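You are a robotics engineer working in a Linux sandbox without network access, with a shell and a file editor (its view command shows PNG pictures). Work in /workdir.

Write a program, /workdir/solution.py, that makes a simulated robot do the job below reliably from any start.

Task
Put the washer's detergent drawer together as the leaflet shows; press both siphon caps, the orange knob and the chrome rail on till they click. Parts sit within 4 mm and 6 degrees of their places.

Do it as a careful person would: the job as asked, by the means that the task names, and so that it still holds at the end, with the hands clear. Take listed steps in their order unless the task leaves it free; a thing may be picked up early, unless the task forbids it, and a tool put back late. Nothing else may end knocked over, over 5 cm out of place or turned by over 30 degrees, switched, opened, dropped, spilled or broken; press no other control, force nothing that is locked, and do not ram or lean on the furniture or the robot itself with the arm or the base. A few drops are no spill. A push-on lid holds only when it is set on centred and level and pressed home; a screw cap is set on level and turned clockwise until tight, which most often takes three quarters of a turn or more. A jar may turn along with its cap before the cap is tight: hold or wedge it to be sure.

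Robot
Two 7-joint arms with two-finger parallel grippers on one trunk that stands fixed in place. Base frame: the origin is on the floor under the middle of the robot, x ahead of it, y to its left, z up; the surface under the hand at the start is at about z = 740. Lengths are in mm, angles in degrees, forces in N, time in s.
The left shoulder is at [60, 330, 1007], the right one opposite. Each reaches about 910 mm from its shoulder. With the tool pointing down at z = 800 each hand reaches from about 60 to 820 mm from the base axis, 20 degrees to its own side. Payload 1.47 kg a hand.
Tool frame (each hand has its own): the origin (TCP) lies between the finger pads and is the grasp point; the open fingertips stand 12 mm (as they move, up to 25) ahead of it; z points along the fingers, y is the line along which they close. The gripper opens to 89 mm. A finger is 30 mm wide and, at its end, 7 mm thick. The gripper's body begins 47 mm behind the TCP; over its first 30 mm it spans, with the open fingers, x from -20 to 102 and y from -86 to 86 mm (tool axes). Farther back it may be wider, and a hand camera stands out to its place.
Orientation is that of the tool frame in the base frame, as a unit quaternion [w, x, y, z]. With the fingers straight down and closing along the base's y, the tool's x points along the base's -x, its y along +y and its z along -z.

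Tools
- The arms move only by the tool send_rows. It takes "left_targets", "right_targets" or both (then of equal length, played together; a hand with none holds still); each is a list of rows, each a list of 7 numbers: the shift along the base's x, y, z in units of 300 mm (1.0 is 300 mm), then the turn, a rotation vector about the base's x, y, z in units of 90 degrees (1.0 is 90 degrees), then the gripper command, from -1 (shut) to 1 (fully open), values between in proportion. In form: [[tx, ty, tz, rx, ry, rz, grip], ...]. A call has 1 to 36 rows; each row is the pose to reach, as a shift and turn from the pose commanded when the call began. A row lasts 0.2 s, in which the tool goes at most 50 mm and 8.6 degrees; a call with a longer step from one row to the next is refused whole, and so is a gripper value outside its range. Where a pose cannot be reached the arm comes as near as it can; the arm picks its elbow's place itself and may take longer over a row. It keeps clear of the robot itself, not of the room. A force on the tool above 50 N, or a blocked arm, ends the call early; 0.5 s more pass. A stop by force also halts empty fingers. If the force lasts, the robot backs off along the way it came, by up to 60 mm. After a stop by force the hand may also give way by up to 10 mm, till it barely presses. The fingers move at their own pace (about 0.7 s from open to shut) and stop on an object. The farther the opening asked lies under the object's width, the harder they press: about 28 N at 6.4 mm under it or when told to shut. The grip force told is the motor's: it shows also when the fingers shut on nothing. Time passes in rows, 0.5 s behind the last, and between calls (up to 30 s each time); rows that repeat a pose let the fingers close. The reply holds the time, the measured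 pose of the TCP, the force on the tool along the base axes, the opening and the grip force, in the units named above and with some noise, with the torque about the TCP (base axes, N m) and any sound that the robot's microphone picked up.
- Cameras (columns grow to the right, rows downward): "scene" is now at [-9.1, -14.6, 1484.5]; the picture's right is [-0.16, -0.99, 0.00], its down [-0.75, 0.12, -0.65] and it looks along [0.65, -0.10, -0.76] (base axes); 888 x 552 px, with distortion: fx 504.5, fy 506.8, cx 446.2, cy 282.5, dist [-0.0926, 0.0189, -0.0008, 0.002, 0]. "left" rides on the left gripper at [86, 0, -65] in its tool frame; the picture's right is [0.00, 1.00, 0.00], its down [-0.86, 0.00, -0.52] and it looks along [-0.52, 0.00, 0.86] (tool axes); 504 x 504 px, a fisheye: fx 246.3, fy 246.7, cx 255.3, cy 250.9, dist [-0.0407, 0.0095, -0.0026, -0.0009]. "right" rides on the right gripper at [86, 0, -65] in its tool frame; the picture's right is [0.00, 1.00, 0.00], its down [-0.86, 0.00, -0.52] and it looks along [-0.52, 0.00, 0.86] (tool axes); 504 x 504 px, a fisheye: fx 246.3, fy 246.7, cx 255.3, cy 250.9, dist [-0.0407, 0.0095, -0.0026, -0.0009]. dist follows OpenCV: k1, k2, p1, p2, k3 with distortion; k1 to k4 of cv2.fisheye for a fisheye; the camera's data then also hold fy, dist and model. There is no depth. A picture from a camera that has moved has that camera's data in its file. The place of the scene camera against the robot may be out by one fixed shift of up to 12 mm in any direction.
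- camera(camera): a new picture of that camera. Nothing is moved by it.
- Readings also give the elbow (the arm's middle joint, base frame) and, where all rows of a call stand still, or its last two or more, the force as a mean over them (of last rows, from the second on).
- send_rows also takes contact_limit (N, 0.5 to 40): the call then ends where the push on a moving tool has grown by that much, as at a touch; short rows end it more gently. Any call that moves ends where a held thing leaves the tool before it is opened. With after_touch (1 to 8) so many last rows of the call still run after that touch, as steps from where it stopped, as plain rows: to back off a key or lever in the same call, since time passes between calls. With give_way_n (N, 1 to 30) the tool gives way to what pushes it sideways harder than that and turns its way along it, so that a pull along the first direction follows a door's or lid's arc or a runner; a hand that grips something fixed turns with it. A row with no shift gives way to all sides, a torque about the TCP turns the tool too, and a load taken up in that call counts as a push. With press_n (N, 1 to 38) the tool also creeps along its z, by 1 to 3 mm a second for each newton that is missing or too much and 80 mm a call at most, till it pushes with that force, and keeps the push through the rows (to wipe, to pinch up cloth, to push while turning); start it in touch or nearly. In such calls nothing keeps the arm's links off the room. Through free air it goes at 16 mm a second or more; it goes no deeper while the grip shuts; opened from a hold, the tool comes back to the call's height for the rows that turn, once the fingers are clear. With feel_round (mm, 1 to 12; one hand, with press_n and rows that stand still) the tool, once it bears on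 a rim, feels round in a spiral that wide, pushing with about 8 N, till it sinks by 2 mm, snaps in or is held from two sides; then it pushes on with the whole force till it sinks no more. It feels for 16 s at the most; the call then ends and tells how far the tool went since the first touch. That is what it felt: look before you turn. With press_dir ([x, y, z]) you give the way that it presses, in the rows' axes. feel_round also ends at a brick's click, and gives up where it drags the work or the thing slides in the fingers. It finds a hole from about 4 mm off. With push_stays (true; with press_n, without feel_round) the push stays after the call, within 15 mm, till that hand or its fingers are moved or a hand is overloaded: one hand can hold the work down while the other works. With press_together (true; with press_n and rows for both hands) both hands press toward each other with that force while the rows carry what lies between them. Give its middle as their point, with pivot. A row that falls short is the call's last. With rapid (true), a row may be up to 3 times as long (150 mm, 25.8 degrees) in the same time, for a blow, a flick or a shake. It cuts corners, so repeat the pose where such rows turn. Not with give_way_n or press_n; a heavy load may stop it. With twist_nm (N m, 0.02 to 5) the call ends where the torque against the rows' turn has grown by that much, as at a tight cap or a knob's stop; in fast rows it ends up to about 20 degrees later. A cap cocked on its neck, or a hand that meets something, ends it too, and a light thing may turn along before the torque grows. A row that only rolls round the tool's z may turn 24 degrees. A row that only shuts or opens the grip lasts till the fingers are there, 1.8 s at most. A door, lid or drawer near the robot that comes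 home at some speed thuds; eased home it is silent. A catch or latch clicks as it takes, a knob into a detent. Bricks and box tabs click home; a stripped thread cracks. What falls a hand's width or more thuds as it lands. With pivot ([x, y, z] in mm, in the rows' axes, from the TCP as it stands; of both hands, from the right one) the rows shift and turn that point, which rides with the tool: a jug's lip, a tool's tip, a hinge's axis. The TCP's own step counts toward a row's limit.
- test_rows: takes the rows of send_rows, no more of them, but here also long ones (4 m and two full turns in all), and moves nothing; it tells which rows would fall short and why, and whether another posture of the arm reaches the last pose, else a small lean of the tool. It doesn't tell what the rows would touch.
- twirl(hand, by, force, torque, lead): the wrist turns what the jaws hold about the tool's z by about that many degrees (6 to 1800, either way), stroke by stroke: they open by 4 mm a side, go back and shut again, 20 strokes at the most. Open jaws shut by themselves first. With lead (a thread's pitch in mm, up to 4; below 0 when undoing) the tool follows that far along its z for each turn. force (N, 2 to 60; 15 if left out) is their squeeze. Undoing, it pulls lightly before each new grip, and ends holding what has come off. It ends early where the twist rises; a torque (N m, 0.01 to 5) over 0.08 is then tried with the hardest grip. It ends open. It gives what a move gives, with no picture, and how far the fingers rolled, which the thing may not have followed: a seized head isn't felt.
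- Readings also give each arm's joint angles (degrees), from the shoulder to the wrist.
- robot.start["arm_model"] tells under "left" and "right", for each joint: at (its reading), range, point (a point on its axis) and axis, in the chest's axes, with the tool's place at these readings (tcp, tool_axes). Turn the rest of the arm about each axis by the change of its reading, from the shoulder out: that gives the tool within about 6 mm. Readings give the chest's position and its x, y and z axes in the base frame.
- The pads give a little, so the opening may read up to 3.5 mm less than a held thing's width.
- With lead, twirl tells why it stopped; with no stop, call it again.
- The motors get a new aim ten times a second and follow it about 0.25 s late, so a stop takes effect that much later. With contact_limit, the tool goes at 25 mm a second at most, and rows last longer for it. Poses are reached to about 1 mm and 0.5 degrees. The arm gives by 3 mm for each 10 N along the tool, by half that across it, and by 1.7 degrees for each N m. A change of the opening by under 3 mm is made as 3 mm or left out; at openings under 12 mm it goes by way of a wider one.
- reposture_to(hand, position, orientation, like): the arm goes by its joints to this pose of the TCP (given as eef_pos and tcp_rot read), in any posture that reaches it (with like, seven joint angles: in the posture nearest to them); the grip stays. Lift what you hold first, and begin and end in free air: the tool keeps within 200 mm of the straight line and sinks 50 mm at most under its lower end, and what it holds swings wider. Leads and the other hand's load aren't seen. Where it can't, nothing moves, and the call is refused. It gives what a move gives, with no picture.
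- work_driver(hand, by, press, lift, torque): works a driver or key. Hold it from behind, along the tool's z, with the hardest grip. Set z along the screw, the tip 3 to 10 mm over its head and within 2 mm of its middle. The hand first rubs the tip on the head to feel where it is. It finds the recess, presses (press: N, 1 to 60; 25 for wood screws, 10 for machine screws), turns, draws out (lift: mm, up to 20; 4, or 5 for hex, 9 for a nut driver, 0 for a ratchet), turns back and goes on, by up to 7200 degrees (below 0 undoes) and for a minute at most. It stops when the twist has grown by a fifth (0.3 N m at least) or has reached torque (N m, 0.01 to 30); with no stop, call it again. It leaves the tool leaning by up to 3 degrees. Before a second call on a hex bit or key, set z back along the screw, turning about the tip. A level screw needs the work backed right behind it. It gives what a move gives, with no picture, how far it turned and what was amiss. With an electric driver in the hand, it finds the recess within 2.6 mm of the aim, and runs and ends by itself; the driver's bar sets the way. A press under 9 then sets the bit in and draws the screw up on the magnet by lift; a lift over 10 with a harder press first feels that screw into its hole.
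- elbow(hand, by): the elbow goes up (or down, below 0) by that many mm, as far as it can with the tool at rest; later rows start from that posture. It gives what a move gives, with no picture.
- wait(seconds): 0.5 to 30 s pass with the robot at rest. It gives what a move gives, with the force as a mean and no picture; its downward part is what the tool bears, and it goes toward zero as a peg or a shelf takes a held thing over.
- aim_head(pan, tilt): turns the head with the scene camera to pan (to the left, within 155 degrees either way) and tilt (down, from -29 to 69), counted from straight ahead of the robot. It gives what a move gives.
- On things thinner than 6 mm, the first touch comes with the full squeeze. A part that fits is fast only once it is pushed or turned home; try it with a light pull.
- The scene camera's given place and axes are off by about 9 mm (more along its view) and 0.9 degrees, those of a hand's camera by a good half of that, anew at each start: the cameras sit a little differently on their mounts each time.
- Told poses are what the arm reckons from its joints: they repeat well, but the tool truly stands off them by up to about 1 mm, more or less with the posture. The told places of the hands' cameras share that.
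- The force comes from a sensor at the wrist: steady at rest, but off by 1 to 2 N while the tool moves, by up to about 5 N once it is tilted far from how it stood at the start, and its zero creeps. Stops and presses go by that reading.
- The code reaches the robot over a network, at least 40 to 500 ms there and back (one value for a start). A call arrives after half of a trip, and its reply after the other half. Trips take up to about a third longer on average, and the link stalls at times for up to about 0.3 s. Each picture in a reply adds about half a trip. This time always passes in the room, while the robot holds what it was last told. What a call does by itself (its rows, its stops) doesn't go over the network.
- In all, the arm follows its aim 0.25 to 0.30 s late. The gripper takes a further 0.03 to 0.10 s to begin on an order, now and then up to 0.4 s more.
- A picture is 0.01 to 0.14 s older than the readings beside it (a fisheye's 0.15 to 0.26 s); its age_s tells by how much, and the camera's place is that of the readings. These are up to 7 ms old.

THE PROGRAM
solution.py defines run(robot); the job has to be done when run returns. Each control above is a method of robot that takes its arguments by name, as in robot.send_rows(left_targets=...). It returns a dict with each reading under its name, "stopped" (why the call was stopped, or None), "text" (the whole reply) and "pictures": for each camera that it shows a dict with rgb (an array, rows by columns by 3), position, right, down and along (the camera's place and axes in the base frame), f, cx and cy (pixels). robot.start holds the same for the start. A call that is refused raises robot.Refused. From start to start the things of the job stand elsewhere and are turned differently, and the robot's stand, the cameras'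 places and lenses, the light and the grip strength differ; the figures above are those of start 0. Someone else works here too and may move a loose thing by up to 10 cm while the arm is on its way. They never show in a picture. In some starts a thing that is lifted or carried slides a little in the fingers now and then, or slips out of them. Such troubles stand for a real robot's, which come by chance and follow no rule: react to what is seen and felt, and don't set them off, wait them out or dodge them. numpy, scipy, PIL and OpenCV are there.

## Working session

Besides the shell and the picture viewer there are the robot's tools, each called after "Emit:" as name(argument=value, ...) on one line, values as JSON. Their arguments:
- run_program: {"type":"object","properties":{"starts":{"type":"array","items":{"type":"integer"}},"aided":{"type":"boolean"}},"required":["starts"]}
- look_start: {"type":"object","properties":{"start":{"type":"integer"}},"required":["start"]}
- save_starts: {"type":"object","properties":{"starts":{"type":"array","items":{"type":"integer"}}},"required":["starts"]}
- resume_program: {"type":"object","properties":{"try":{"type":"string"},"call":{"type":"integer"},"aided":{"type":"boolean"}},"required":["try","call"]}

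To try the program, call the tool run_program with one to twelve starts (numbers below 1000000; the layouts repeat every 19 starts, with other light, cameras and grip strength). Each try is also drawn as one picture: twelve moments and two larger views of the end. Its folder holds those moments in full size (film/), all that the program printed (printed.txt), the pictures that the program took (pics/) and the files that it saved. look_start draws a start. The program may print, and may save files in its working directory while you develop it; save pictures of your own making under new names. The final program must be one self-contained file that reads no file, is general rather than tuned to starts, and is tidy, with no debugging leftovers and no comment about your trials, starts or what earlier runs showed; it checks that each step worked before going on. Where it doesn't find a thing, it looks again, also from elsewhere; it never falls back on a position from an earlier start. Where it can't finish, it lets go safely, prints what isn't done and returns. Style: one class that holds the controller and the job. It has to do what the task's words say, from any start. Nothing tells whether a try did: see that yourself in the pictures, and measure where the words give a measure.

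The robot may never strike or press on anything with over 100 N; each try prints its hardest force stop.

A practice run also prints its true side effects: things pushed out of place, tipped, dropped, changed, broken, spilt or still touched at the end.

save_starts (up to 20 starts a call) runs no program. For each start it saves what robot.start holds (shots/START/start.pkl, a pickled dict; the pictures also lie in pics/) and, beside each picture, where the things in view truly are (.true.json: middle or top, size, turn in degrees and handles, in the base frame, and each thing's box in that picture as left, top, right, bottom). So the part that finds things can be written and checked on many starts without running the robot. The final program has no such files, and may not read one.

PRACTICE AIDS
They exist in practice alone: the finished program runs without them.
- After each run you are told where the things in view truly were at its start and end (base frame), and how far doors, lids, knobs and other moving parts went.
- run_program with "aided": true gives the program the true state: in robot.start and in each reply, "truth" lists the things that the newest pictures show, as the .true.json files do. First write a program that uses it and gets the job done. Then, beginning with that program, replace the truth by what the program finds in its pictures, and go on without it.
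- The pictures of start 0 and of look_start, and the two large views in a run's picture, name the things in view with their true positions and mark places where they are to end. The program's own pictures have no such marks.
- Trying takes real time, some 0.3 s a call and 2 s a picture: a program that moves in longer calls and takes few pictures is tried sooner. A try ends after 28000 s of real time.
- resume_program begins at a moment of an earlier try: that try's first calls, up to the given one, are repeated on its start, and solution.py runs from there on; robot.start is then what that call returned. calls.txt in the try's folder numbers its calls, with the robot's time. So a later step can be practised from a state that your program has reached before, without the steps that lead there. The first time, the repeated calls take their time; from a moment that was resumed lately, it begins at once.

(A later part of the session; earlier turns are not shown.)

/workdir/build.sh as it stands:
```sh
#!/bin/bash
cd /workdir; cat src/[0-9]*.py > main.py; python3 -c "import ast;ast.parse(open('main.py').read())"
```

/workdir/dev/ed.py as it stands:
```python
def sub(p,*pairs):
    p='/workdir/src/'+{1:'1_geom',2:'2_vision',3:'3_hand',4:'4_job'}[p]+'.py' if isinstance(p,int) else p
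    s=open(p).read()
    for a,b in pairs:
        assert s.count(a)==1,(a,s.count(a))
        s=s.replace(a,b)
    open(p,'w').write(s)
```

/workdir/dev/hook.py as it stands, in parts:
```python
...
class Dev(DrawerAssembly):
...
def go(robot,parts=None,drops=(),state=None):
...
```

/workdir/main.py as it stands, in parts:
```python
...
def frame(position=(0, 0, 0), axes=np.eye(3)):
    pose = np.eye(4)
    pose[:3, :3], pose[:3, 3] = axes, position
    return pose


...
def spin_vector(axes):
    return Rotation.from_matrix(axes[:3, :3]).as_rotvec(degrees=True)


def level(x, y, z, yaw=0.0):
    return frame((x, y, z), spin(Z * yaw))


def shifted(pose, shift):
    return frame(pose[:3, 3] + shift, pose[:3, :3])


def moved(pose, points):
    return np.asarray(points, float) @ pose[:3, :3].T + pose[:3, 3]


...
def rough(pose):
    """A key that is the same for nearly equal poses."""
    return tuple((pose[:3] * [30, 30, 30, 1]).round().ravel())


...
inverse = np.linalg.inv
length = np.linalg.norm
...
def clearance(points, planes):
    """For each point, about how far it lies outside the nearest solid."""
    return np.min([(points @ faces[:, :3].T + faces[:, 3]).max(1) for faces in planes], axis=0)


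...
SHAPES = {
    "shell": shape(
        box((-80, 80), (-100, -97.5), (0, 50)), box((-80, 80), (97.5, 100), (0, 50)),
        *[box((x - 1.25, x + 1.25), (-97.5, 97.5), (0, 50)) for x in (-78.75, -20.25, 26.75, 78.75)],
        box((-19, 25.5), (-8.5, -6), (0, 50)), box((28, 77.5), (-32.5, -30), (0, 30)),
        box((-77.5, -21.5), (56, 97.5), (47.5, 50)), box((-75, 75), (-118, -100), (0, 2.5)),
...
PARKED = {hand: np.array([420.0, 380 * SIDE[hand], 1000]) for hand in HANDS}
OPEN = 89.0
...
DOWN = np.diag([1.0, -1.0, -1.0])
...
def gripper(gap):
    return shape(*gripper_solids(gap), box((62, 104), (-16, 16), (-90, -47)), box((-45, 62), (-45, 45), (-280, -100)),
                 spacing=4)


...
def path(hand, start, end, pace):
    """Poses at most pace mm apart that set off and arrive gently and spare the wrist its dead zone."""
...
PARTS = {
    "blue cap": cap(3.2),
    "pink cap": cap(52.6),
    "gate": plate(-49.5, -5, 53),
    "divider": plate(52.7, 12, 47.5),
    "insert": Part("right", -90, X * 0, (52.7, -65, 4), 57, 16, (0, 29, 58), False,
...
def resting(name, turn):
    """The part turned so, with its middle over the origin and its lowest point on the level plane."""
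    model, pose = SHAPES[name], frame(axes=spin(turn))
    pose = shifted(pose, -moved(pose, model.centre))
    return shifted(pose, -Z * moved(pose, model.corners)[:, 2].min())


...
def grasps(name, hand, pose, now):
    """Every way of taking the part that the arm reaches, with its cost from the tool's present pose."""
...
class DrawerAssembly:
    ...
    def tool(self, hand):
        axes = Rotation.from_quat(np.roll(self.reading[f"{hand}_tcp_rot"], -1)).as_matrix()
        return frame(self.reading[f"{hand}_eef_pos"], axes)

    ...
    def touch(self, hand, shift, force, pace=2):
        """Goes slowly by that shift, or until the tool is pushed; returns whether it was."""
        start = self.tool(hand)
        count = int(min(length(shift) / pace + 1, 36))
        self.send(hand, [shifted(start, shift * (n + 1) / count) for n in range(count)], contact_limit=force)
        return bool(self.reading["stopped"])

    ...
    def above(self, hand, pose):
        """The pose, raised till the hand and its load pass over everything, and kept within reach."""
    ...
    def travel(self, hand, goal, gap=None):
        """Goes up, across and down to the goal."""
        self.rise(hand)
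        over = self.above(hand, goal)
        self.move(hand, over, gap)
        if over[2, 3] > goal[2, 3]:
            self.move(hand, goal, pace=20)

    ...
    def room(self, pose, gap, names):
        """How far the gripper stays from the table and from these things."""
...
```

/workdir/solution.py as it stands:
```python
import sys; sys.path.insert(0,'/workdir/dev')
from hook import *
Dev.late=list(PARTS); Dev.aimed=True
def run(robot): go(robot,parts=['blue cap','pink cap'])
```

```bash
cd /workdir; for d in runs/033_*; do echo "## $d"; grep -E 'forced|examine|tip_out|Setback|drag|FAILED' $d/log.txt | sed -E 's/\[0\.[0-9]+(, [0-9.]+)*\]//' | cut -c1-170; done; grep -h -A10 tip_out runs/033_start6/log.txt | cut -c1-200 | head -24; ls runs/033_*/tip_*
```

```text
## runs/033_start1
  forced drop, left 0 [376.5  49.  896.5]
Setback: the blue cap slipped out of the fingers.
  87 examine blue cap [332.2  60.1 770.4] False [] False
  98 examine blue cap [417.1  12.8 770.4] True  [416.    8.4 752.8] x[ 0.1  0.1 -1. ] z[0.1 1.  0.1]
Setback: stopped in row 6 (left hand): the force on the tool passed its limit at 50 N (the readings are from after the stop); the commanded pose is now the measured one.
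  123 examine blue cap [416.4  10.5 770.4] True  [416.1   8.3 752.5] x[ 0.1  0.1 -1. ] z[0.1 1.  0.1]
  129 drag blue cap [416.1   8.3 752.5] [45.  0.  0.] [array([-0.1, -0.2, -0.5]), array([-0.1, -0.1,  0.2])]
Setback: there was no room to take the blue cap.
  150 examine blue cap [433.6  10.3 770.4] True  [431.    7.9 753.7] x[ 0.1 -0.  -1. ] z[ 0.1  1.  -0. ]
  forced drop, left 0 [375.8  62.  895.9]
Setback: the pink cap slipped out of the fingers.
  254 examine pink cap [379.1  61.2 770.4] False [] False
  265 examine pink cap [423.5  22.9 770.4] True  [422.8  17.7 752.3] x[ 0.   0.1 -1. ] z[0.1 1.  0.1]
  294 examine pink cap [541.  -46.4 770.4] True  [540.1 -43.8 753.9] x[-0.2 -0.1 -1. ] z[ 0.3 -1.  -0. ]
## runs/033_start10
  forced drop, left 0 [385.7  26.2 895.7]
Setback: the blue cap slipped out of the fingers.
  91 examine blue cap [387.4  18.4 770.5] True  [386.5  16.4 756.3] x[-0.   0.1 -1. ] z[-0.4  0.9  0.1]
  91 tip_out blue cap [50.4 15.1 15.8]
Setback: the blue cap had to be tipped out of the shell.
  128 examine blue cap [ 470.1 -212.7  770.5] True  [ 462.5 -221.8  767.8] x[ 0.1 -1.  -0. ] z[-0.  0. -1.]
Setback: the pink cap slipped out of the fingers.
  195 examine pink cap [520.1  47.4 770.5] True  [514.8  46.6 756.7] x[ 0.2  0.1 -1. ] z[-0.1  1.   0.1]
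  forced drop, left 0 [340.2  81.6 896.9]
Setback: the pink cap slipped out of the fingers.
  238 examine pink cap [321.8  84.1 770.5] True  [328.6  83.1 771.4] x[ 0.8 -0.6 -0. ] z[ 0. -0.  1.]
  238 tip_out pink cap [-8.8 83.7 30.9]
Setback: the pink cap had to be tipped out of the shell.
  282 examine pink cap [398.2  56.7 770.5] False [] False
  292 examine pink cap [325.2  94.3 770.5] True  [333.4  85.9 771.8] x[-0.2  1.   0. ] z[-0. -0.  1.]
  292 tip_out pink cap [-6.6 85.5 31.3]
Setback: the pink cap had to be tipped out of the shell.
  338 examine pink cap [400.6  57.  770.5] False [] False
  348 examine pink cap [325.1  96.5 770.5] True  [335.1  86.4 771.9] x[-0.9  0.4 -0. ] z[-0. -0.  1.]
  348 tip_out pink cap [-6.9 85.  31.4]
Setback: the pink cap had to be tipped out of the shell.
  392 examine pink cap [400.7  57.8 770.5] False [] False
  402 examine pink cap [325.9  96.9 770.5] True  [335.4  87.1 771.7] x[-0.9 -0.3 -0. ] z[-0.  -0.1  1. ]
  402 tip_out pink cap [-6.8 85.3 31.2]
Setback: the pink cap had to be tipped out of the shell.
FAILED pink cap 
## runs/033_start13
  forced drop, left 0 [431.9  62.  896.3]
Setback: the blue cap slipped out of the fingers.
  85 examine blue cap [387.4  60.1 770.1] False [] False
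  96 examine blue cap [463.1 172.9 770.1] True  [461.  184.2 752. ] x[-0.  -0.1 -1. ] z[ 0.1 -1.   0.1]
  forced drop, left 0 [330.3  66.  896.1]
Setback: the pink cap slipped out of the fingers.
  182 examine pink cap [318.2   9.2 770.1] True  [320.2   9.6 771.6] x[-0.9 -0.4  0. ] z[-0.  0. -1.]
## runs/033_start2
  forced drop, left 0 [329.8  71.4 896.5]
Setback: the blue cap slipped out of the fingers.
  85 examine blue cap [334.4  60.2 770. ] False [] False
  96 examine blue cap [362.8  84.4 770. ] True  [370.3  80.6 776. ] x[-0.4 -0.9  0.1] z[-0.2  0.2  1. ]
  96 tip_out blue cap [44.1 80.6 36. ]
Setback: the blue cap had to be tipped out of the shell.
  131 examine blue cap [749.4   8.3 770. ] True  [760.    8.  752.5] x[ 0.1 -0.1 -1. ] z[ 0.5 -0.9  0.1]
  forced drop, left 0 [379.3  76.5 896.1]
Setback: the pink cap slipped out of the fingers.
  222 examine pink cap [383.2  61.9 770. ] False [] False
  232 examine pink cap [438.1  77.2 770. ] True  [437.1  77.4 752.1] x[ 0.1 -0.1 -1. ] z[ 1.  -0.1  0.1]
Setback: the fingers did not close on the pink cap.
  258 examine pink cap [441.6  76.9 770. ] True  [437.1  77.4 752.1] x[ 0.1  0.1 -1. ] z[ 1.  -0.1  0.1]
Setback: the fingers did not close on the pink cap.
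  284 examine pink cap [441.8  76.  770. ] True  [436.8  76.4 752.2] x[ 0.1  0.1 -1. ] z[ 1.  -0.1  0.1]
Setback: the fingers did not close on the pink cap.
  320 examine pink cap [441.8  76.8 770. ] True  [437.   77.3 752. ] x[ 0.1 -0.1 -1. ] z[ 1.  -0.1  0.1]
Setback: the fingers did not close on the pink cap.
  346 examine pink cap [441.7  77.4 770. ] True  [437.2  77.6 752.3] x[ 0.1  0.  -1. ] z[ 1.  -0.1  0.1]
Setback: the fingers did not close on the pink cap.
FAILED pink cap 
## runs/033_start6
  forced drop, left 0 [311.8  73.6 896.6]
Setback: the blue cap slipped out of the fingers.
  86 examine blue cap [318.5  61.  770.2] False [] False
  101 examine blue cap [292.9 324.2 770.2] True  [281.2 341.1 752.4] x[ 0.3 -0.1 -1. ] z[-0.  -1.   0.1]
  forced drop, left 0 [313.8  61.2 896.5]
Setback: the pink cap slipped out of the fingers.
  185 examine pink cap [353.8  71.2 770.2] True  [350.1  69.6 758.7] x[ 0.1 -0.1 -1. ] z[ 0.1  1.  -0.1]
  185 tip_out pink cap [38.7 68.2 18.5]
Setback: the pink cap had to be tipped out of the shell.
  222 examine pink cap [648.9 -19.  770.2] True  [649.2 -19.2 767.4] x[-0.5  0.9 -0. ] z[ 0.  0. -1.]
## runs/033_start7
  forced drop, left 0 [403.   18.4 896.8]
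Setback: the blue cap slipped out of the fingers.
  89 examine blue cap [458.5  -4.1 770.6] True  [460.2  -4.1 753.4] x[ 0.  -0.2 -1. ] z[ 0.9 -0.4  0.1]
  113 examine blue cap [541.  -41.8 770.6] True  [540.4 -43.  753.1] x[ 0.1  0.1 -1. ] z[-0.   1.   0.1]
  forced drop, left 0 [402.   65.8 897.1]
Setback: the pink cap slipped out of the fingers.
  201 examine pink cap [408.5  48.1 770.6] True  [407.3  42.1 772.6] x[ 0.3  0.8 -0.5] z[0.3 0.4 0.9]
  185 tip_out pink cap [38.7 68.2 18.5]
    tip [309.8  -6.  828.3  -0.8  -0.1 -19.9] [-18.  -9.  76. 149. -22.  24.  78.] [0.2, -0.2, -3.5] [-0.01, 0.02, -0.01] 2.8
    tip [308.9  -4.9 902.7  -0.8  -0.1 -19.9] [  6. -21.  53. 146.  -1.  36.  60.] [0.1, -0.5, -3.5] [0.02, 0.01, 0.0] 2.8
    tip [553.6 -17.7 957.  -70.   18.5   6.7] [-4. 24. 35. 94.  6. 62. 96.] [0.4, -0.2, -3.1] [-0.02, 0.03, 0.02] 2.8
    tip [553.3 -18.  955.3 -80.4 100.8  17.1] [-37.  59.  56. 105.  63.  68.  42.] [-0.1, -0.7, -2.5] [-0.2, -0.02, -0.05] 2.8
  [198 t=393.9] heard: thud
    tip [552.4 -16.3 957.3 -79.8 100.3  18.1] [-37.  59.  56. 104.  63.  68.  43.] [0.2, -0.8, -2.7] [-0.17, -0.03, -0.01] 2.8
    tip [552.7 -17.3 956.5 -69.9  18.8   6.8] [-4. 24. 36. 95.  7. 62. 96.] [0.0, -0.4, -3.1] [0.0, -0.01, -0.01] 2.8
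    tip [309.7  -6.4 902.6  -0.9  -0.2 -19.8] [  6. -21.  53. 146.  -0.  36.  60.] [0.1, -0.2, -3.3] [-0.01, 0.04, 0.0] 2.8
    tip [309.4  -4.9 827.6  -0.9  -0.3 -20.2] [-19.  -8.  77. 149. -24.  24.  80.] [0.0, 0.0, -3.5] [-0.04, -0.01, -0.03] 2.8
  203 touch 4 True 28.1 [ 0.  -0.5 -3.3]
runs/033_start10/tip_103.png
runs/033_start10/tip_105.png
runs/033_start10/tip_250.png
runs/033_start10/tip_252.png
runs/033_start10/tip_304.png
runs/033_start10/tip_306.png
runs/033_start10/tip_360.png
runs/033_start10/tip_362.png
runs/033_start10/tip_414.png
runs/033_start10/tip_416.png
runs/033_start2/tip_107.png
runs/033_start2/tip_109.png
runs/033_start6/tip_197.png
runs/033_start6/tip_199.png
```

```bash
cd /workdir; awk '/ 232 examine/,0' runs/033_start2/log.txt | grep -v large | cut -c1-200 | head -40; echo; awk '/ 98 examine/,/ 150 examine/' runs/033_start1/log.txt | cut -c1-260
```

```text
  232 examine pink cap [438.1  77.2 770. ] True [0.92, 0.93, 0.93, 0.38, 0.94, 0.35, 0.39, 0.93] [437.1  77.4 752.1] x[ 0.1 -0.1 -1. ] z[ 1.  -0.1  0.1]
  232 grasp pink cap left hand over 189 [429.2  78.4 766.8  -7.   -0.    0. ] 19 37 cpu 0.3
  237 locate pink cap 0.83 [437.4  77.1 752.3] x-45 z-7 tilt83
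  240 close pink cap left [429.6  78.  766.7  -6.9  -0.    0. ] 19 25.2 short [0.1 0.5 0.3]
Setback: the fingers did not close on the pink cap.
  258 examine pink cap [441.6  76.9 770. ] True [0.91, 0.93, 0.91, 0.34, 0.33, 0.44, 0.92, 0.92] [437.1  77.4 752.1] x[ 0.1  0.1 -1. ] z[ 1.  -0.1  0.1]
  258 grasp pink cap left hand over 207 [429.3  78.3 772.7  -6.8  -0.    0. ] 19 37 cpu 0.3
  263 locate pink cap 0.87 [437.4  76.9 752.1] x31 z-7 tilt83
  266 close pink cap left [429.5  77.9 772.4  -7.    0.   -0. ] 19 25.2 short [ 0.2 -0.2 -0.2]
Setback: the fingers did not close on the pink cap.
  284 examine pink cap [441.8  76.  770. ] True [0.93, 0.95, 0.96, 0.38, 0.42, 0.36, 0.93, 0.95] [436.8  76.4 752.2] x[ 0.1  0.1 -1. ] z[ 1.  -0.1  0.1]
  284 grasp pink cap right hand over 228 [428.9  77.3 766.9 173.1   0.   -0. ] 19 37 cpu 0.4
  289 locate pink cap 0.83 [438.4  77.  751.7] x50 z-6 tilt86
  294 locate pink cap 0.9 [437.   76.8 751.8] x33 z-7 tilt84
  299 locate pink cap 0.82 [438.5  77.2 751.3] x48 z-7 tilt86
  302 close pink cap right [430.6  78.1 766.4 173.2   0.   -0. ] 19 25.2 short [-0.2  0.1  0.2]
Setback: the fingers did not close on the pink cap.
  320 examine pink cap [441.8  76.8 770. ] True [0.95, 0.95, 0.95, 0.38, 0.37, 0.95, 0.44, 0.95] [437.   77.3 752. ] x[ 0.1 -0.1 -1. ] z[ 1.  -0.1  0.1]
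  320 grasp pink cap right hand over 246 [429.1  78.3 772.7 173.1   0.   -0. ] 19 37 cpu 0.6
  325 locate pink cap 0.83 [438.3  78.  751.7] x-45 z-7 tilt86
  328 close pink cap right [430.4  79.1 772.8 172.7   0.   -0. ] 19 25.6 short [0.1 0.7 0.4]
Setback: the fingers did not close on the pink cap.
  346 examine pink cap [441.7  77.4 770. ] True [0.9, 0.91, 0.91, 0.34, 0.35, 0.41, 0.9, 0.9] [437.2  77.6 752.3] x[ 0.1  0.  -1. ] z[ 1.  -0.1  0.1]
  346 grasp pink cap left hand over 262 [430.3  86.5 773.   -7.  -19.9   2.4] 19 37 cpu 0.7
  351 locate pink cap 0.83 [437.4  77.7 752.5] x2 z-7 tilt83
  354 close pink cap left [430.5  86.6 773.1  -6.6 -19.9   2.3] 19 25.2 short [ 0.2 -0.1  1.5]
Setback: the fingers did not close on the pink cap.
FAILED pink cap 
end t=744.7 real=847 cpu=48

  98 examine blue cap [417.1  12.8 770.4] True [0.96, 0.51, 0.93, 0.41, 0.53, 0.44, 0.18, 0.96] [416.    8.4 752.8] x[ 0.1  0.1 -1. ] z[0.1 1.  0.1]
  [102 t=226.3] stopped in row 6 (left hand): the force on the tool passed its limit at 50 N (the readings are from after the stop); the commanded pose is now the measured one
Setback: stopped in row 6 (left hand): the force on the tool passed its limit at 50 N (the readings are from after the stop); the commanded pose is now the measured one.
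  108 large shell 0.9 [323.8   0.3 740.4] 0
  123 examine blue cap [416.4  10.5 770.4] True [0.91, 0.53, 0.94, 0.44, 0.53, 0.45, 0.22, 0.9] [416.1   8.3 752.5] x[ 0.1  0.1 -1. ] z[0.1 1.  0.1]
  128 touch 3 True 26.6 [0.  0.4 0. ]
  129 drag blue cap [416.1   8.3 752.5] [45.  0.  0.] [array([-0.1, -0.2, -0.5]), array([-0.1, -0.1,  0.2])]
Setback: there was no room to take the blue cap.
  135 large shell 0.94 [322.8   0.2 740.4] 1
  150 examine blue cap [433.6  10.3 770.4] True [0.95, 0.93, 0.37, 0.53, 0.93, 0.51, 0.47, 0.93] [431.    7.9 753.7] x[ 0.1 -0.  -1. ] z[ 0.1  1.  -0. ]
```

```bash
cd /workdir; grep -n 'CAP = ' -A3 src/*.py; python3 - <<'E'
import sys; sys.path.insert(0,'dev')
from ed import sub
sub(4,('''            self.room(shifted(tool, shift * share), 0, around) for share in (0, 0.5, 1))),''' if 0 else '''for share in (0, 0.5, 1))),''','''for share in (0.1, 0.5, 1))),'''),
('''        self.travel(hand, shifted(tool, Z * 10), gap=0)
        self.touch(hand, Z * -25, 3)
''','''        self.travel(hand, self.above(hand, shifted(tool, shift * 0.1)), gap=0)
        self.touch(hand, Z * (tool[2, 3] - 15 - self.tool(hand)[2, 3]), 3, pace=4)
'''))
E
./build.sh; cat > dev/selfclear.py <<'E'
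from dv import *
from collections import Counter
for name in PARTS:
    if name in('pink cap',): continue
    for turn in {'blue cap':[Y*86,X*0,X*180],'gate':[X*0,X*85,X*180,Y*90],'divider':[X*0],'insert':[X*0,X*90,Y*90,X*180],'knob':[X*0,X*180,X*90],'cover':[X*0,X*180],'panel':[X*0,X*90],'rail':[X*0,X*180,X*90]}[name]:
        P=level(520,100,744,-80)@resting(name,turn); C=Counter(); T=Counter(); seen=set()
        for g in grasps(name,'left',P,frame(PARKED['left'],DOWN)):
            k=(g.width,rough(g.held))
            if k in seen: continue
            seen.add(k); pts=moved(g.held,SHAPES[name].points)
            if clearance(pts,gripper(round(min(g.width+18,OPEN))).planes).min()<1.2 or moved(g.tool,gripper(round(g.width)).corners)[:,2].min()<745.2: continue
            T[g.width]+=1; C[g.width]+=clearance(pts,gripper(round(g.width+4)).planes).min()<0
        print(name,turn,{w:f'{C[w]}/{T[w]}' for w in T})
E
cd dev; python3 selfclear.py
```

```text
src/1_geom.py:148:CAP = shape(lathe([(9.4, 0), (9.4, 29)]), lathe([(9.4, 29), (13.4, 35), (13.4, 52.5), (12, 54)]))
src/1_geom.py-149-TRAY_PARTS = shape(box((-124.5, 124.5), (-119.5, 119.5), (0, 4)),
src/1_geom.py-150-                   *[box((-124.5, 124.5), (side * 115, side * 119.5), (0, 10.5)) for side in (1, -1)],
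src/1_geom.py-151-                   *[box((side * 120, side * 124.5), (-119.5, 119.5), (0, 10.5)) for side in (1, -1)])
blue cap [ 0. 86.  0.] {26: '0/52', 54: '0/54', 19: '8/48'}
blue cap [0. 0. 0.] {26: '0/62'}
blue cap [180.   0.   0.] {26: '0/44', 19: '0/56'}
gate [0. 0. 0.] {12: '0/56', 26: '0/59', 53: '0/56'}
gate [85.  0.  0.] {26: '0/6', 53: '0/24'}
gate [180.   0.   0.] {12: '0/30', 53: '10/112'}
gate [ 0. 90.  0.] {12: '0/56', 61: '0/72', 3.5: '0/72'}
divider [0. 0. 0.] {12: '0/56', 26: '0/59', 47.5: '0/56'}
insert [0. 0. 0.] {60: '0/56', 46: '0/56'}
insert [90.  0.  0.] {46: '0/112', 58: '4/72'}
insert [ 0. 90.  0.] {60: '0/112', 58: '0/72'}
insert [180.   0.   0.] {60: '0/56', 46: '0/56'}
cover [0. 0. 0.] {30: '0/56', 14: '0/30'}
cover [180.   0.   0.] {30: '0/4', 48: '0/56'}
knob [0. 0. 0.] {24: '0/38'}
knob [180.   0.   0.] {24: '0/64'}
knob [90.  0.  0.] {24: '0/96', 16: '0/60'}
panel [0. 0. 0.] {13.5: '0/28'}
panel [90.  0.  0.] {69: '0/32'}
rail [0. 0. 0.] {22: '0/90'}
rail [180.   0.   0.] {22: '0/96'}
rail [90.  0.  0.] {14.5: '0/132'}
```

```bash
cd /workdir; python3 - <<'E'
import sys; sys.path.insert(0,'dev')
from ed import sub
sub(4,('''        if self.room(tool, grasp.width, around) < 1.2 or any(
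                length((tool - missed)[:3, 3]) < 5 and length(spin_vector(tool @ inverse(missed))) < 10
                for missed in self.missed):
            return None
''','''        if self.room(tool, grasp.width, around) < 1.2 or not pads_close(name, grasp) or any(
                length((tool - missed)[:3, 3]) < 5 and length(spin_vector(tool @ inverse(missed))) < 10
                for missed in self.missed):
            return None
'''))
sub(3,('''def apart(tool, gap, other_gap):''','''def pads_close(name, grasp):
    """Whether the fingers get to the grip without meeting a wider portion of the part first."""
    return clearance(moved(grasp.held, SHAPES[name].points), gripper(round(grasp.width + 4)).planes).min() > 0


def apart(tool, gap, other_gap):'''))
import cv2,numpy as np
ims=[cv2.resize(cv2.imread(f'runs/{f}'),None,fx=.8,fy=.8) for f in ('033_start6/tip_197.png','033_start10/tip_252.png')]
cv2.imwrite('/tmp/m.png',np.hstack(ims))
E
./build.sh; grep -h -A8 '238 tip_out' runs/033_start10/log.txt | cut -c1-170
```

```text
  238 tip_out pink cap [-8.8 83.7 30.9]
    tip [335.3 -99.7 829.2  -0.7  -0.5 -19.9] [ -0. -19.  49. 162.  -3.  17.  52.] [0.0, 0.3, -2.8] [-0.36, 0.03, -0.02] 3.2
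    tip [334.9 -99.9 903.   -0.3   0.1 -20.2] [ 12. -31.  36. 159.   6.  34.  42.] [0.0, 0.2, -3.1] [-0.34, 0.0, -0.01] 3.2
    tip [ 460.8 -121.8  956.3  -69.7   18.9    6.8] [ -1.  -3.  19. 123.  24.  62.  76.] [0.2, 0.2, -3.0] [-0.21, 0.29, 0.01] 3.2
    tip [ 461.8 -122.9  957.1  -80.3  100.5   17.3] [-19.  29.  13. 124.  77. 103.  29.] [0.0, -0.2, -2.8] [-0.19, 0.29, -0.01] 3.2
    tip [ 460.7 -121.6  956.4  -80.2  100.4   17.5] [-19.  29.  13. 124.  77. 103.  29.] [-0.1, -0.3, -2.8] [-0.2, 0.29, -0.04] 3.2
    tip [ 462.1 -122.6  957.8  -69.6   18.8    7.1] [ -3.  -2.  21. 123.  24.  63.  76.] [0.2, 0.1, -2.7] [-0.2, 0.28, 0.01] 3.2
    tip [ 334.1 -100.2  903.1   -0.7   -0.   -20.1] [ 12. -32.  36. 159.   6.  34.  42.] [0.1, 0.4, -2.9] [-0.37, 0.04, -0.02] 3.2
    tip [335.2 -98.7 828.5  -0.3  -0.2 -20. ] [ -1. -19.  50. 163.  -3.  16.  52.] [-0.1, 0.0, -2.8] [-0.31, 0.01, 0.0] 3.2
```

View /tmp/m.png

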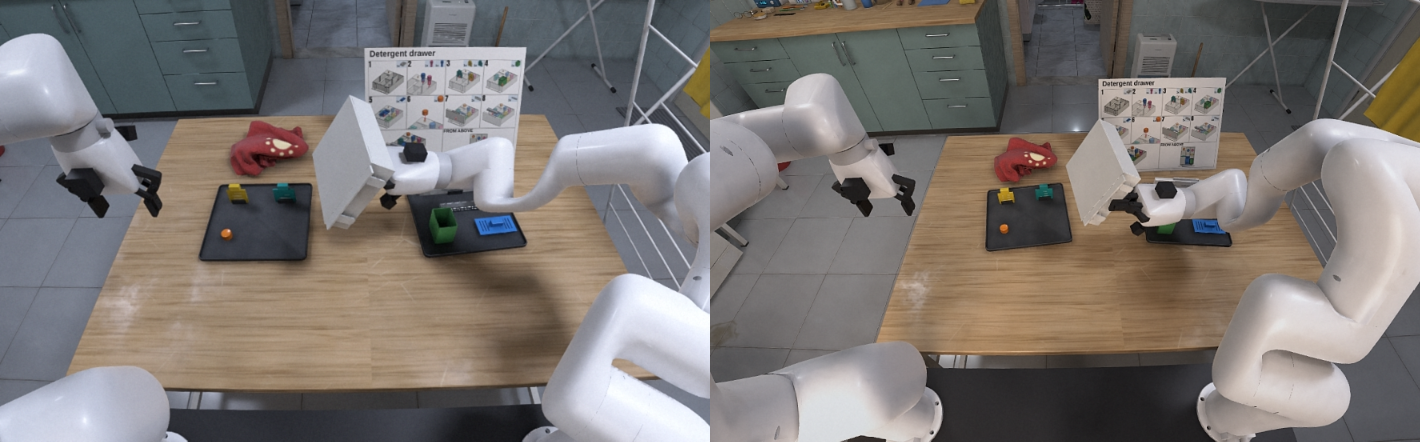

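```bash
cd /workdir; ./build.sh; cp main.py solution.py; awk 'length>120' main.py | wc -l; for s in 163 173; do ls -d runs/032_start$s; head -5 runs/032_start$s/printed.txt; grep -n -i -m3 'left the tool\|stopped\|slip' runs/032_start$s/calls.txt; sed -n 58,76p runs/032_start$s/calls.txt | tr '\n' ';'; echo; done
```

```text
0
runs/032_start163
Setback: the blue cap slipped out of the fingers.
Setback: there was no room to take the blue cap.
Setback: there was no room to take the blue cap.
Setback: the fingers met something on the way to the blue cap.
Setback: there was no room to take the blue cap.
58 123.6 s send_rows;59 123.7 s camera;60 123.8 s camera;61 125.7 s send_rows;62 128.0 s send_rows;63 129.2 s send_rows;64 130.5 s send_rows;65 132.8 s send_rows;66 136.6 s send_rows;67 138.9 s reposture_to;68 141.8 s send_rows;69 142.7 s reposture_to;70 145.9 s send_rows;71 147.0 s reposture_to;72 150.0 s send_rows;73 150.1 s camera;74 154.7 s send_rows;75 157.5 s send_rows;76 157.6 s camera;
runs/032_start173
Setback: the blue cap slipped out of the fingers.
Setback: there was no room to take the blue cap.
Setback: there was no room to take the blue cap.
Setback: there was no room to take the blue cap.
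Setback: there was no room to take the blue cap.
58 123.1 s camera;59 125.4 s send_rows;60 125.5 s camera;61 125.8 s camera;62 127.7 s send_rows;63 130.0 s send_rows;64 131.4 s send_rows;65 132.7 s send_rows;66 135.0 s send_rows;67 138.9 s send_rows;68 141.3 s send_rows;69 142.2 s reposture_to;70 145.3 s send_rows;71 146.3 s reposture_to;72 149.3 s send_rows;73 149.5 s camera;74 154.0 s send_rows;75 156.9 s send_rows;76 157.1 s camera;
```

Emit:
resume_program(try="032_start163", call=71)

```text
start 163: the program ran to its end; ended at 964 s after 421 calls; force stops 0; side effects: none; picture: runs/034_start163/film.png
truly, at the start (base frame, mm): detergent drawer shell middle [640.0, -42.0, 769.0], turned 103.0 degrees; liquid gate middle [713.0, 178.0, 775.0], turned -90.0 degrees; drawer divider middle [713.0, 298.0, 775.0], turned -90.0 degrees; prewash insert middle [593.0, -239.0, 773.0], turned -82.0 degrees; softener cover middle [611.0, -373.0, 756.0], turned 8.0 degrees; drawer front panel middle [735.0, -291.0, 782.0], turned -82.0 degrees; blue siphon cap middle [635.0, 158.0, 757.0], turned -108.0 degrees; pink siphon cap middle [611.0, 214.0, 757.0], turned 151.0 degrees; release knob middle [603.0, 308.0, 752.0], turned -90.0 degrees; chrome grip rail middle [671.0, -299.0, 751.0], turned -82.0 degrees; drawer insert tray middle [653.0, 238.0, 749.0], turned -90.0 degrees; drawer front tray middle [657.0, -301.0, 749.0], turned -82.0 degrees
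truly, at the end (base frame, mm): detergent drawer shell middle [370.0, -6.0, 769.0], turned 0.0 degrees; liquid gate middle [321.0, -2.0, 775.0], turned 0.0 degrees; drawer divider middle [423.0, 16.0, 775.0], turned 0.0 degrees; prewash insert middle [423.0, -61.0, 773.0], turned 0.0 degrees; softener cover middle [374.0, -50.0, 794.0], turned 0.0 degrees; drawer front panel middle [372.0, -108.0, 782.0], turned 0.0 degrees; blue siphon cap middle [373.0, 63.0, 779.0], turned 51.0 degrees; pink siphon cap middle [422.0, 64.0, 779.0], turned 128.0 degrees; release knob middle [320.0, 80.0, 798.0], turned -55.0 degrees; chrome grip rail middle [372.0, -112.0, 822.0], turned 0.0 degrees; drawer front tray middle [656.0, -301.0, 749.0], turned -82.0 degrees; drawer insert tray middle [654.0, 238.0, 749.0], turned -90.0 degrees; hand towel middle [616.0, -709.0, 1173.0], its own corners [[495.0, -712.0, 1045.0], [734.0, -719.0, 1047.0], [732.0, -696.0, 1055.0], [498.0, -701.0, 1056.0]], 6% lying open
Setback: the blue cap had to be tipped out of the shell.
The drawer is put together.
```

Emit:
resume_program(try="032_start173", call=71)

```text
start 173: the program ran to its end; ended at 921 s after 401 calls; force stops 0; side effects: none; picture: runs/035_start173/film.png
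truly, at the start (base frame, mm): detergent drawer shell middle [622.0, 39.0, 769.0], turned -97.0 degrees; liquid gate middle [673.0, 256.0, 775.0], turned -90.0 degrees; drawer divider middle [674.0, 376.0, 775.0], turned -90.0 degrees; prewash insert middle [545.0, -158.0, 773.0], turned -84.0 degrees; softener cover middle [558.0, -292.0, 756.0], turned 6.0 degrees; drawer front panel middle [685.0, -214.0, 782.0], turned -84.0 degrees; blue siphon cap middle [616.0, 255.0, 757.0], turned 47.0 degrees; pink siphon cap middle [636.0, 361.0, 757.0], turned 83.0 degrees; release knob middle [564.0, 387.0, 752.0], turned -90.0 degrees; chrome grip rail middle [621.0, -221.0, 751.0], turned -84.0 degrees; drawer insert tray middle [613.0, 316.0, 749.0], turned -90.0 degrees; drawer front tray middle [606.0, -222.0, 749.0], turned -84.0 degrees
truly, at the end (base frame, mm): detergent drawer shell middle [350.0, -13.0, 769.0], turned 0.0 degrees; liquid gate middle [301.0, -8.0, 775.0], turned 0.0 degrees; drawer divider middle [402.0, 8.0, 775.0], turned 0.0 degrees; prewash insert middle [403.0, -69.0, 773.0], turned -1.0 degrees; softener cover middle [354.0, -57.0, 794.0], turned 0.0 degrees; drawer front panel middle [351.0, -114.0, 782.0], turned 0.0 degrees; blue siphon cap middle [353.0, 57.0, 779.0], turned 101.0 degrees; pink siphon cap middle [402.0, 57.0, 779.0], turned 85.0 degrees; release knob middle [300.0, 73.0, 798.0], turned -60.0 degrees; chrome grip rail middle [351.0, -118.0, 822.0], turned 0.0 degrees; hand towel middle [566.0, -609.0, 1173.0], its own corners [[445.0, -612.0, 1045.0], [684.0, -619.0, 1047.0], [682.0, -596.0, 1055.0], [448.0, -601.0, 1056.0]], 6% lying open; drawer insert tray middle [612.0, 317.0, 749.0], turned -92.0 degrees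; drawer front tray middle [606.0, -222.0, 749.0], turned -85.0 degrees
Setback: the blue cap had to be tipped out of the shell.
The drawer is put together.
```

```bash
cd /workdir; cp main.py dev/solution_034.py; cat > solution.py <<'E'
import sys; sys.path.insert(0,'/workdir/dev')
from hook import *
Dev.late=list(PARTS); Dev.aimed=False
def run(robot): go(robot,parts=['blue cap','pink cap','gate'])
E
```

```text
(no output)
```

Emit:
run_program(starts=[2,1,0,5,12,14])

```text
start 2: the program ran to its end; ended at 843 s after 406 calls; force stops 0; side effects: none; picture: runs/036_start2/film.png
truly, at the start (base frame, mm): detergent drawer shell middle [622.0, 39.0, 769.0], turned -97.0 degrees; liquid gate middle [673.0, 256.0, 775.0], turned -90.0 degrees; drawer divider middle [674.0, 376.0, 775.0], turned -90.0 degrees; prewash insert middle [545.0, -158.0, 773.0], turned -84.0 degrees; softener cover middle [558.0, -292.0, 756.0], turned 6.0 degrees; drawer front panel middle [685.0, -214.0, 782.0], turned -84.0 degrees; blue siphon cap middle [616.0, 255.0, 757.0], turned 47.0 degrees; pink siphon cap middle [636.0, 361.0, 757.0], turned 83.0 degrees; release knob middle [564.0, 387.0, 752.0], turned -90.0 degrees; chrome grip rail middle [621.0, -221.0, 751.0], turned -84.0 degrees; drawer insert tray middle [613.0, 316.0, 749.0], turned -90.0 degrees; drawer front tray middle [606.0, -222.0, 749.0], turned -84.0 degrees
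truly, at the end (base frame, mm): detergent drawer shell middle [329.0, -10.0, 769.0], turned -1.0 degrees; liquid gate middle [280.0, -6.0, 775.0], turned -1.0 degrees; drawer divider middle [673.0, 376.0, 775.0], turned -90.0 degrees; prewash insert middle [545.0, -158.0, 773.0], turned -84.0 degrees; softener cover middle [558.0, -292.0, 756.0], turned 6.0 degrees; drawer front panel middle [685.0, -214.0, 782.0], turned -84.0 degrees; blue siphon cap middle [333.0, 59.0, 779.0], turned -46.0 degrees; pink siphon cap middle [382.0, 58.0, 779.0], turned 82.0 degrees; release knob middle [564.0, 387.0, 752.0], turned -90.0 degrees; chrome grip rail middle [621.0, -221.0, 751.0], turned -84.0 degrees; hand towel middle [566.0, -609.0, 1173.0], its own corners [[445.0, -612.0, 1045.0], [684.0, -619.0, 1047.0], [682.0, -596.0, 1055.0], [448.0, -601.0, 1056.0]], 6% lying open; drawer insert tray middle [613.0, 316.0, 749.0], turned -90.0 degrees; drawer front tray middle [606.0, -222.0, 749.0], turned -84.0 degrees
Setback: the blue cap slipped out of the fingers.
Setback: the pink cap slipped out of the fingers.
Setback: the gate slipped out of the fingers.
Setback: the fingers did not close on the gate.
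Setback: the fingers did not close on the gate.
Setback: the fingers did not close on the gate.

start 1: the program ran to its end; ended at 809 s after 374 calls; force stops 0; side effects: none; picture: runs/036_start1/film.png
truly, at the start (base frame, mm): detergent drawer shell middle [604.0, -41.0, 769.0], turned -75.0 degrees; liquid gate middle [662.0, 162.0, 775.0], turned -86.0 degrees; drawer divider middle [655.0, 281.0, 775.0], turned -86.0 degrees; prewash insert middle [557.0, -243.0, 773.0], turned -85.0 degrees; softener cover middle [568.0, -378.0, 756.0], turned 5.0 degrees; drawer front panel middle [696.0, -302.0, 782.0], turned -85.0 degrees; blue siphon cap middle [501.0, 221.0, 757.0], turned 78.0 degrees; pink siphon cap middle [563.0, 137.0, 757.0], turned 114.0 degrees; release knob middle [544.0, 285.0, 752.0], turned -86.0 degrees; chrome grip rail middle [633.0, -307.0, 751.0], turned -85.0 degrees; drawer insert tray middle [598.0, 218.0, 749.0], turned -86.0 degrees; drawer front tray middle [618.0, -308.0, 749.0], turned -85.0 degrees
truly, at the end (base frame, mm): detergent drawer shell middle [326.0, -8.0, 769.0], turned 0.0 degrees; liquid gate middle [277.0, -5.0, 775.0], turned -180.0 degrees; drawer divider middle [654.0, 281.0, 775.0], turned -87.0 degrees; prewash insert middle [557.0, -243.0, 773.0], turned -85.0 degrees; softener cover middle [568.0, -378.0, 756.0], turned 5.0 degrees; drawer front panel middle [696.0, -302.0, 782.0], turned -85.0 degrees; blue siphon cap middle [329.0, 61.0, 779.0], turned 137.0 degrees; pink siphon cap middle [378.0, 61.0, 779.0], turned 88.0 degrees; release knob middle [544.0, 285.0, 752.0], turned -87.0 degrees; chrome grip rail middle [633.0, -307.0, 751.0], turned -85.0 degrees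; drawer front tray middle [618.0, -308.0, 749.0], turned -85.0 degrees; drawer insert tray middle [598.0, 218.0, 749.0], turned -87.0 degrees; hand towel middle [566.0, -709.0, 1173.0], its own corners [[445.0, -712.0, 1045.0], [684.0, -719.0, 1047.0], [682.0, -696.0, 1055.0], [448.0, -701.0, 1056.0]], 6% lying open
Setback: the blue cap slipped out of the fingers.
Setback: the pink cap slipped out of the fingers.
Setback: the gate slipped out of the fingers.
Setback: from close by, there is no room to take the gate.
Setback: the gate had to be tipped out of the shell.

start 0: the program ran to its end; ended at 1040 s after 495 calls; force stops 0; side effects: none; picture: runs/036_start0/film.png
truly, at the start (base frame, mm): detergent drawer shell middle [677.0, -59.0, 769.0], turned -78.0 degrees; liquid gate middle [710.0, 157.0, 775.0], turned -97.0 degrees; drawer divider middle [725.0, 276.0, 775.0], turned -97.0 degrees; prewash insert middle [614.0, -249.0, 773.0], turned -99.0 degrees; softener cover middle [594.0, -383.0, 756.0], turned -9.0 degrees; drawer front panel middle [736.0, -338.0, 782.0], turned -99.0 degrees; blue siphon cap middle [664.0, 208.0, 757.0], turned -72.0 degrees; pink siphon cap middle [549.0, 155.0, 757.0], turned 85.0 degrees; release knob middle [617.0, 299.0, 752.0], turned -97.0 degrees; chrome grip rail middle [673.0, -329.0, 751.0], turned -99.0 degrees; drawer front tray middle [658.0, -327.0, 749.0], turned -99.0 degrees; drawer insert tray middle [658.0, 223.0, 749.0], turned -97.0 degrees
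truly, at the end (base frame, mm): detergent drawer shell middle [399.0, -4.0, 769.0], turned 0.0 degrees; liquid gate middle [371.0, 28.0, 771.0], turned 79.0 degrees; drawer divider middle [725.0, 276.0, 775.0], turned -97.0 degrees; prewash insert middle [614.0, -249.0, 773.0], turned -99.0 degrees; softener cover middle [594.0, -383.0, 756.0], turned -9.0 degrees; drawer front panel middle [736.0, -338.0, 782.0], turned -99.0 degrees; blue siphon cap middle [403.0, 65.0, 779.0], turned 88.0 degrees; pink siphon cap middle [452.0, 65.0, 779.0], turned -133.0 degrees; release knob middle [617.0, 299.0, 752.0], turned -97.0 degrees; chrome grip rail middle [673.0, -329.0, 751.0], turned -99.0 degrees; drawer front tray middle [658.0, -327.0, 749.0], turned -99.0 degrees; drawer insert tray middle [658.0, 223.0, 749.0], turned -97.0 degrees
Setback: the pink cap slipped out of the fingers.
Setback: the gate slipped out of the fingers.
Setback: the gate had to be tipped out of the shell.
Setback: the gate had to be tipped out of the shell.
Setback: the gate had to be tipped out of the shell.
Setback: the gate had to be tipped out of the shell.
Setback: the gate had to be tipped out of the shell.
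FAILED gate

start 5: the program ran to its end; ended at 795 s after 351 calls; force stops 0; side effects: none; picture: runs/036_start5/film.png
truly, at the start (base frame, mm): detergent drawer shell middle [686.0, -68.0, 769.0], turned -91.0 degrees; liquid gate middle [779.0, 124.0, 775.0], turned -80.0 degrees; drawer divider middle [758.0, 242.0, 775.0], turned -80.0 degrees; prewash insert middle [663.0, -269.0, 773.0], turned -95.0 degrees; softener cover middle [651.0, -403.0, 756.0], turned -5.0 degrees; drawer front panel middle [790.0, -350.0, 782.0], turned -95.0 degrees; blue siphon cap middle [644.0, 111.0, 756.0], turned -22.0 degrees; pink siphon cap middle [629.0, 178.0, 757.0], turned -122.0 degrees; release knob middle [648.0, 233.0, 752.0], turned -80.0 degrees; chrome grip rail middle [726.0, -344.0, 751.0], turned -95.0 degrees; drawer front tray middle [711.0, -343.0, 749.0], turned -95.0 degrees
truly, at the end (base frame, mm): detergent drawer shell middle [430.0, -9.0, 769.0], turned 0.0 degrees; liquid gate middle [381.0, -4.0, 775.0], turned 180.0 degrees; drawer divider middle [758.0, 242.0, 775.0], turned -80.0 degrees; prewash insert middle [663.0, -269.0, 773.0], turned -95.0 degrees; softener cover middle [651.0, -403.0, 756.0], turned -5.0 degrees; drawer front panel middle [790.0, -350.0, 782.0], turned -95.0 degrees; blue siphon cap middle [433.0, 60.0, 779.0], turned -113.0 degrees; pink siphon cap middle [483.0, 60.0, 779.0], turned 58.0 degrees; release knob middle [648.0, 233.0, 752.0], turned -80.0 degrees; chrome grip rail middle [726.0, -344.0, 751.0], turned -95.0 degrees; drawer front tray middle [711.0, -343.0, 749.0], turned -95.0 degrees; drawer insert tray middle [710.0, 172.0, 749.0], turned -80.0 degrees
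Setback: stopped in row 6 (right hand): the held thing left the tool; the commanded pose is now the measured o
Setback: stopped in row 5 (right hand): the held thing left the tool; the commanded pose is now the measured o
Setback: the blue cap slipped out of the fingers.
Setback: the blue cap had to be tipped out of the shell.
Setback: the pink cap slipped out of the fingers.
Setback: the gate slipped out of the fingers.

start 12: the program ran to its end; ended at 791 s after 360 calls; force stops 0; side effects: none; picture: runs/036_start12/film.png
truly, at the start (base frame, mm): detergent drawer shell middle [667.0, -39.0, 769.0], turned -68.0 degrees; liquid gate middle [772.0, 173.0, 775.0], turned -90.0 degrees; drawer divider middle [773.0, 293.0, 775.0], turned -90.0 degrees; prewash insert middle [655.0, -243.0, 773.0], turned -86.0 degrees; softener cover middle [664.0, -378.0, 756.0], turned 4.0 degrees; drawer front panel middle [793.0, -304.0, 782.0], turned -86.0 degrees; blue siphon cap middle [705.0, 153.0, 757.0], turned -100.0 degrees; pink siphon cap middle [627.0, 217.0, 757.0], turned -178.0 degrees; release knob middle [663.0, 303.0, 752.0], turned -90.0 degrees; chrome grip rail middle [729.0, -308.0, 751.0], turned -86.0 degrees; drawer front tray middle [714.0, -309.0, 749.0], turned -86.0 degrees; drawer insert tray middle [712.0, 233.0, 749.0], turned -90.0 degrees
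truly, at the end (base frame, mm): detergent drawer shell middle [434.0, -9.0, 769.0], turned 0.0 degrees; liquid gate middle [385.0, -5.0, 775.0], turned -1.0 degrees; drawer divider middle [772.0, 293.0, 775.0], turned -90.0 degrees; prewash insert middle [655.0, -243.0, 773.0], turned -86.0 degrees; softener cover middle [664.0, -378.0, 756.0], turned 4.0 degrees; drawer front panel middle [793.0, -304.0, 782.0], turned -86.0 degrees; blue siphon cap middle [438.0, 60.0, 779.0], turned -42.0 degrees; pink siphon cap middle [487.0, 59.0, 779.0], turned -33.0 degrees; release knob middle [662.0, 303.0, 752.0], turned -90.0 degrees; chrome grip rail middle [729.0, -308.0, 751.0], turned -86.0 degrees; drawer front tray middle [714.0, -309.0, 749.0], turned -86.0 degrees; drawer insert tray middle [712.0, 233.0, 749.0], turned -90.0 degrees; hand towel middle [666.0, -709.0, 1173.0], its own corners [[545.0, -712.0, 1045.0], [784.0, -719.0, 1047.0], [782.0, -696.0, 1055.0], [548.0, -701.0, 1056.0]], 6% lying open
Setback: the blue cap slipped out of the fingers.
Setback: the pink cap slipped out of the fingers.
Setback: the gate slipped out of the fingers.

start 14: the program ran to its end; ended at 1079 s after 594 calls; force stops 0; side effects: none; picture: runs/036_start14/film.png
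truly, at the start (base frame, mm): detergent drawer shell middle [630.0, 0.0, 769.0], turned 91.0 degrees; liquid gate middle [665.0, 222.0, 775.0], turned -94.0 degrees; drawer divider middle [674.0, 341.0, 775.0], turned -94.0 degrees; prewash insert middle [560.0, -169.0, 773.0], turned -96.0 degrees; softener cover middle [545.0, -303.0, 756.0], turned -6.0 degrees; drawer front panel middle [686.0, -253.0, 782.0], turned -96.0 degrees; blue siphon cap middle [510.0, 299.0, 757.0], turned -110.0 degrees; pink siphon cap middle [630.0, 315.0, 757.0], turned -134.0 degrees; release knob middle [565.0, 359.0, 752.0], turned -94.0 degrees; chrome grip rail middle [622.0, -246.0, 751.0], turned -96.0 degrees; drawer insert tray middle [609.0, 286.0, 749.0], turned -94.0 degrees
truly, at the end (base frame, mm): detergent drawer shell middle [354.0, -3.0, 778.0], turned 0.0 degrees; drawer divider middle [674.0, 341.0, 775.0], turned -94.0 degrees; prewash insert middle [560.0, -169.0, 773.0], turned -96.0 degrees; softener cover middle [545.0, -303.0, 756.0], turned -6.0 degrees; drawer front panel middle [686.0, -253.0, 782.0], turned -96.0 degrees; blue siphon cap middle [357.0, 66.0, 783.0], turned -87.0 degrees; pink siphon cap middle [406.0, 66.0, 784.0], turned -131.0 degrees; release knob middle [565.0, 359.0, 752.0], turned -94.0 degrees; chrome grip rail middle [622.0, -246.0, 751.0], turned -96.0 degrees; drawer insert tray middle [610.0, 286.0, 749.0], turned -94.0 degrees; drawer front tray middle [607.0, -245.0, 749.0], turned -96.0 degrees; hand towel middle [566.0, -658.0, 1173.0], its own corners [[445.0, -662.0, 1045.0], [684.0, -669.0, 1047.0], [682.0, -646.0, 1055.0], [448.0, -651.0, 1056.0]], 6% lying open
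Setback: the pink cap slipped out of the fingers.
Setback: the gate slipped out of the fingers.
Setback: the gate had to be tipped out of the shell.
Setback: the gate is not to be seen.
Setback: the gate is not to be seen.
Setback: the gate is not to be seen.
Setback: the gate is not to be seen.
FAILED gate
```

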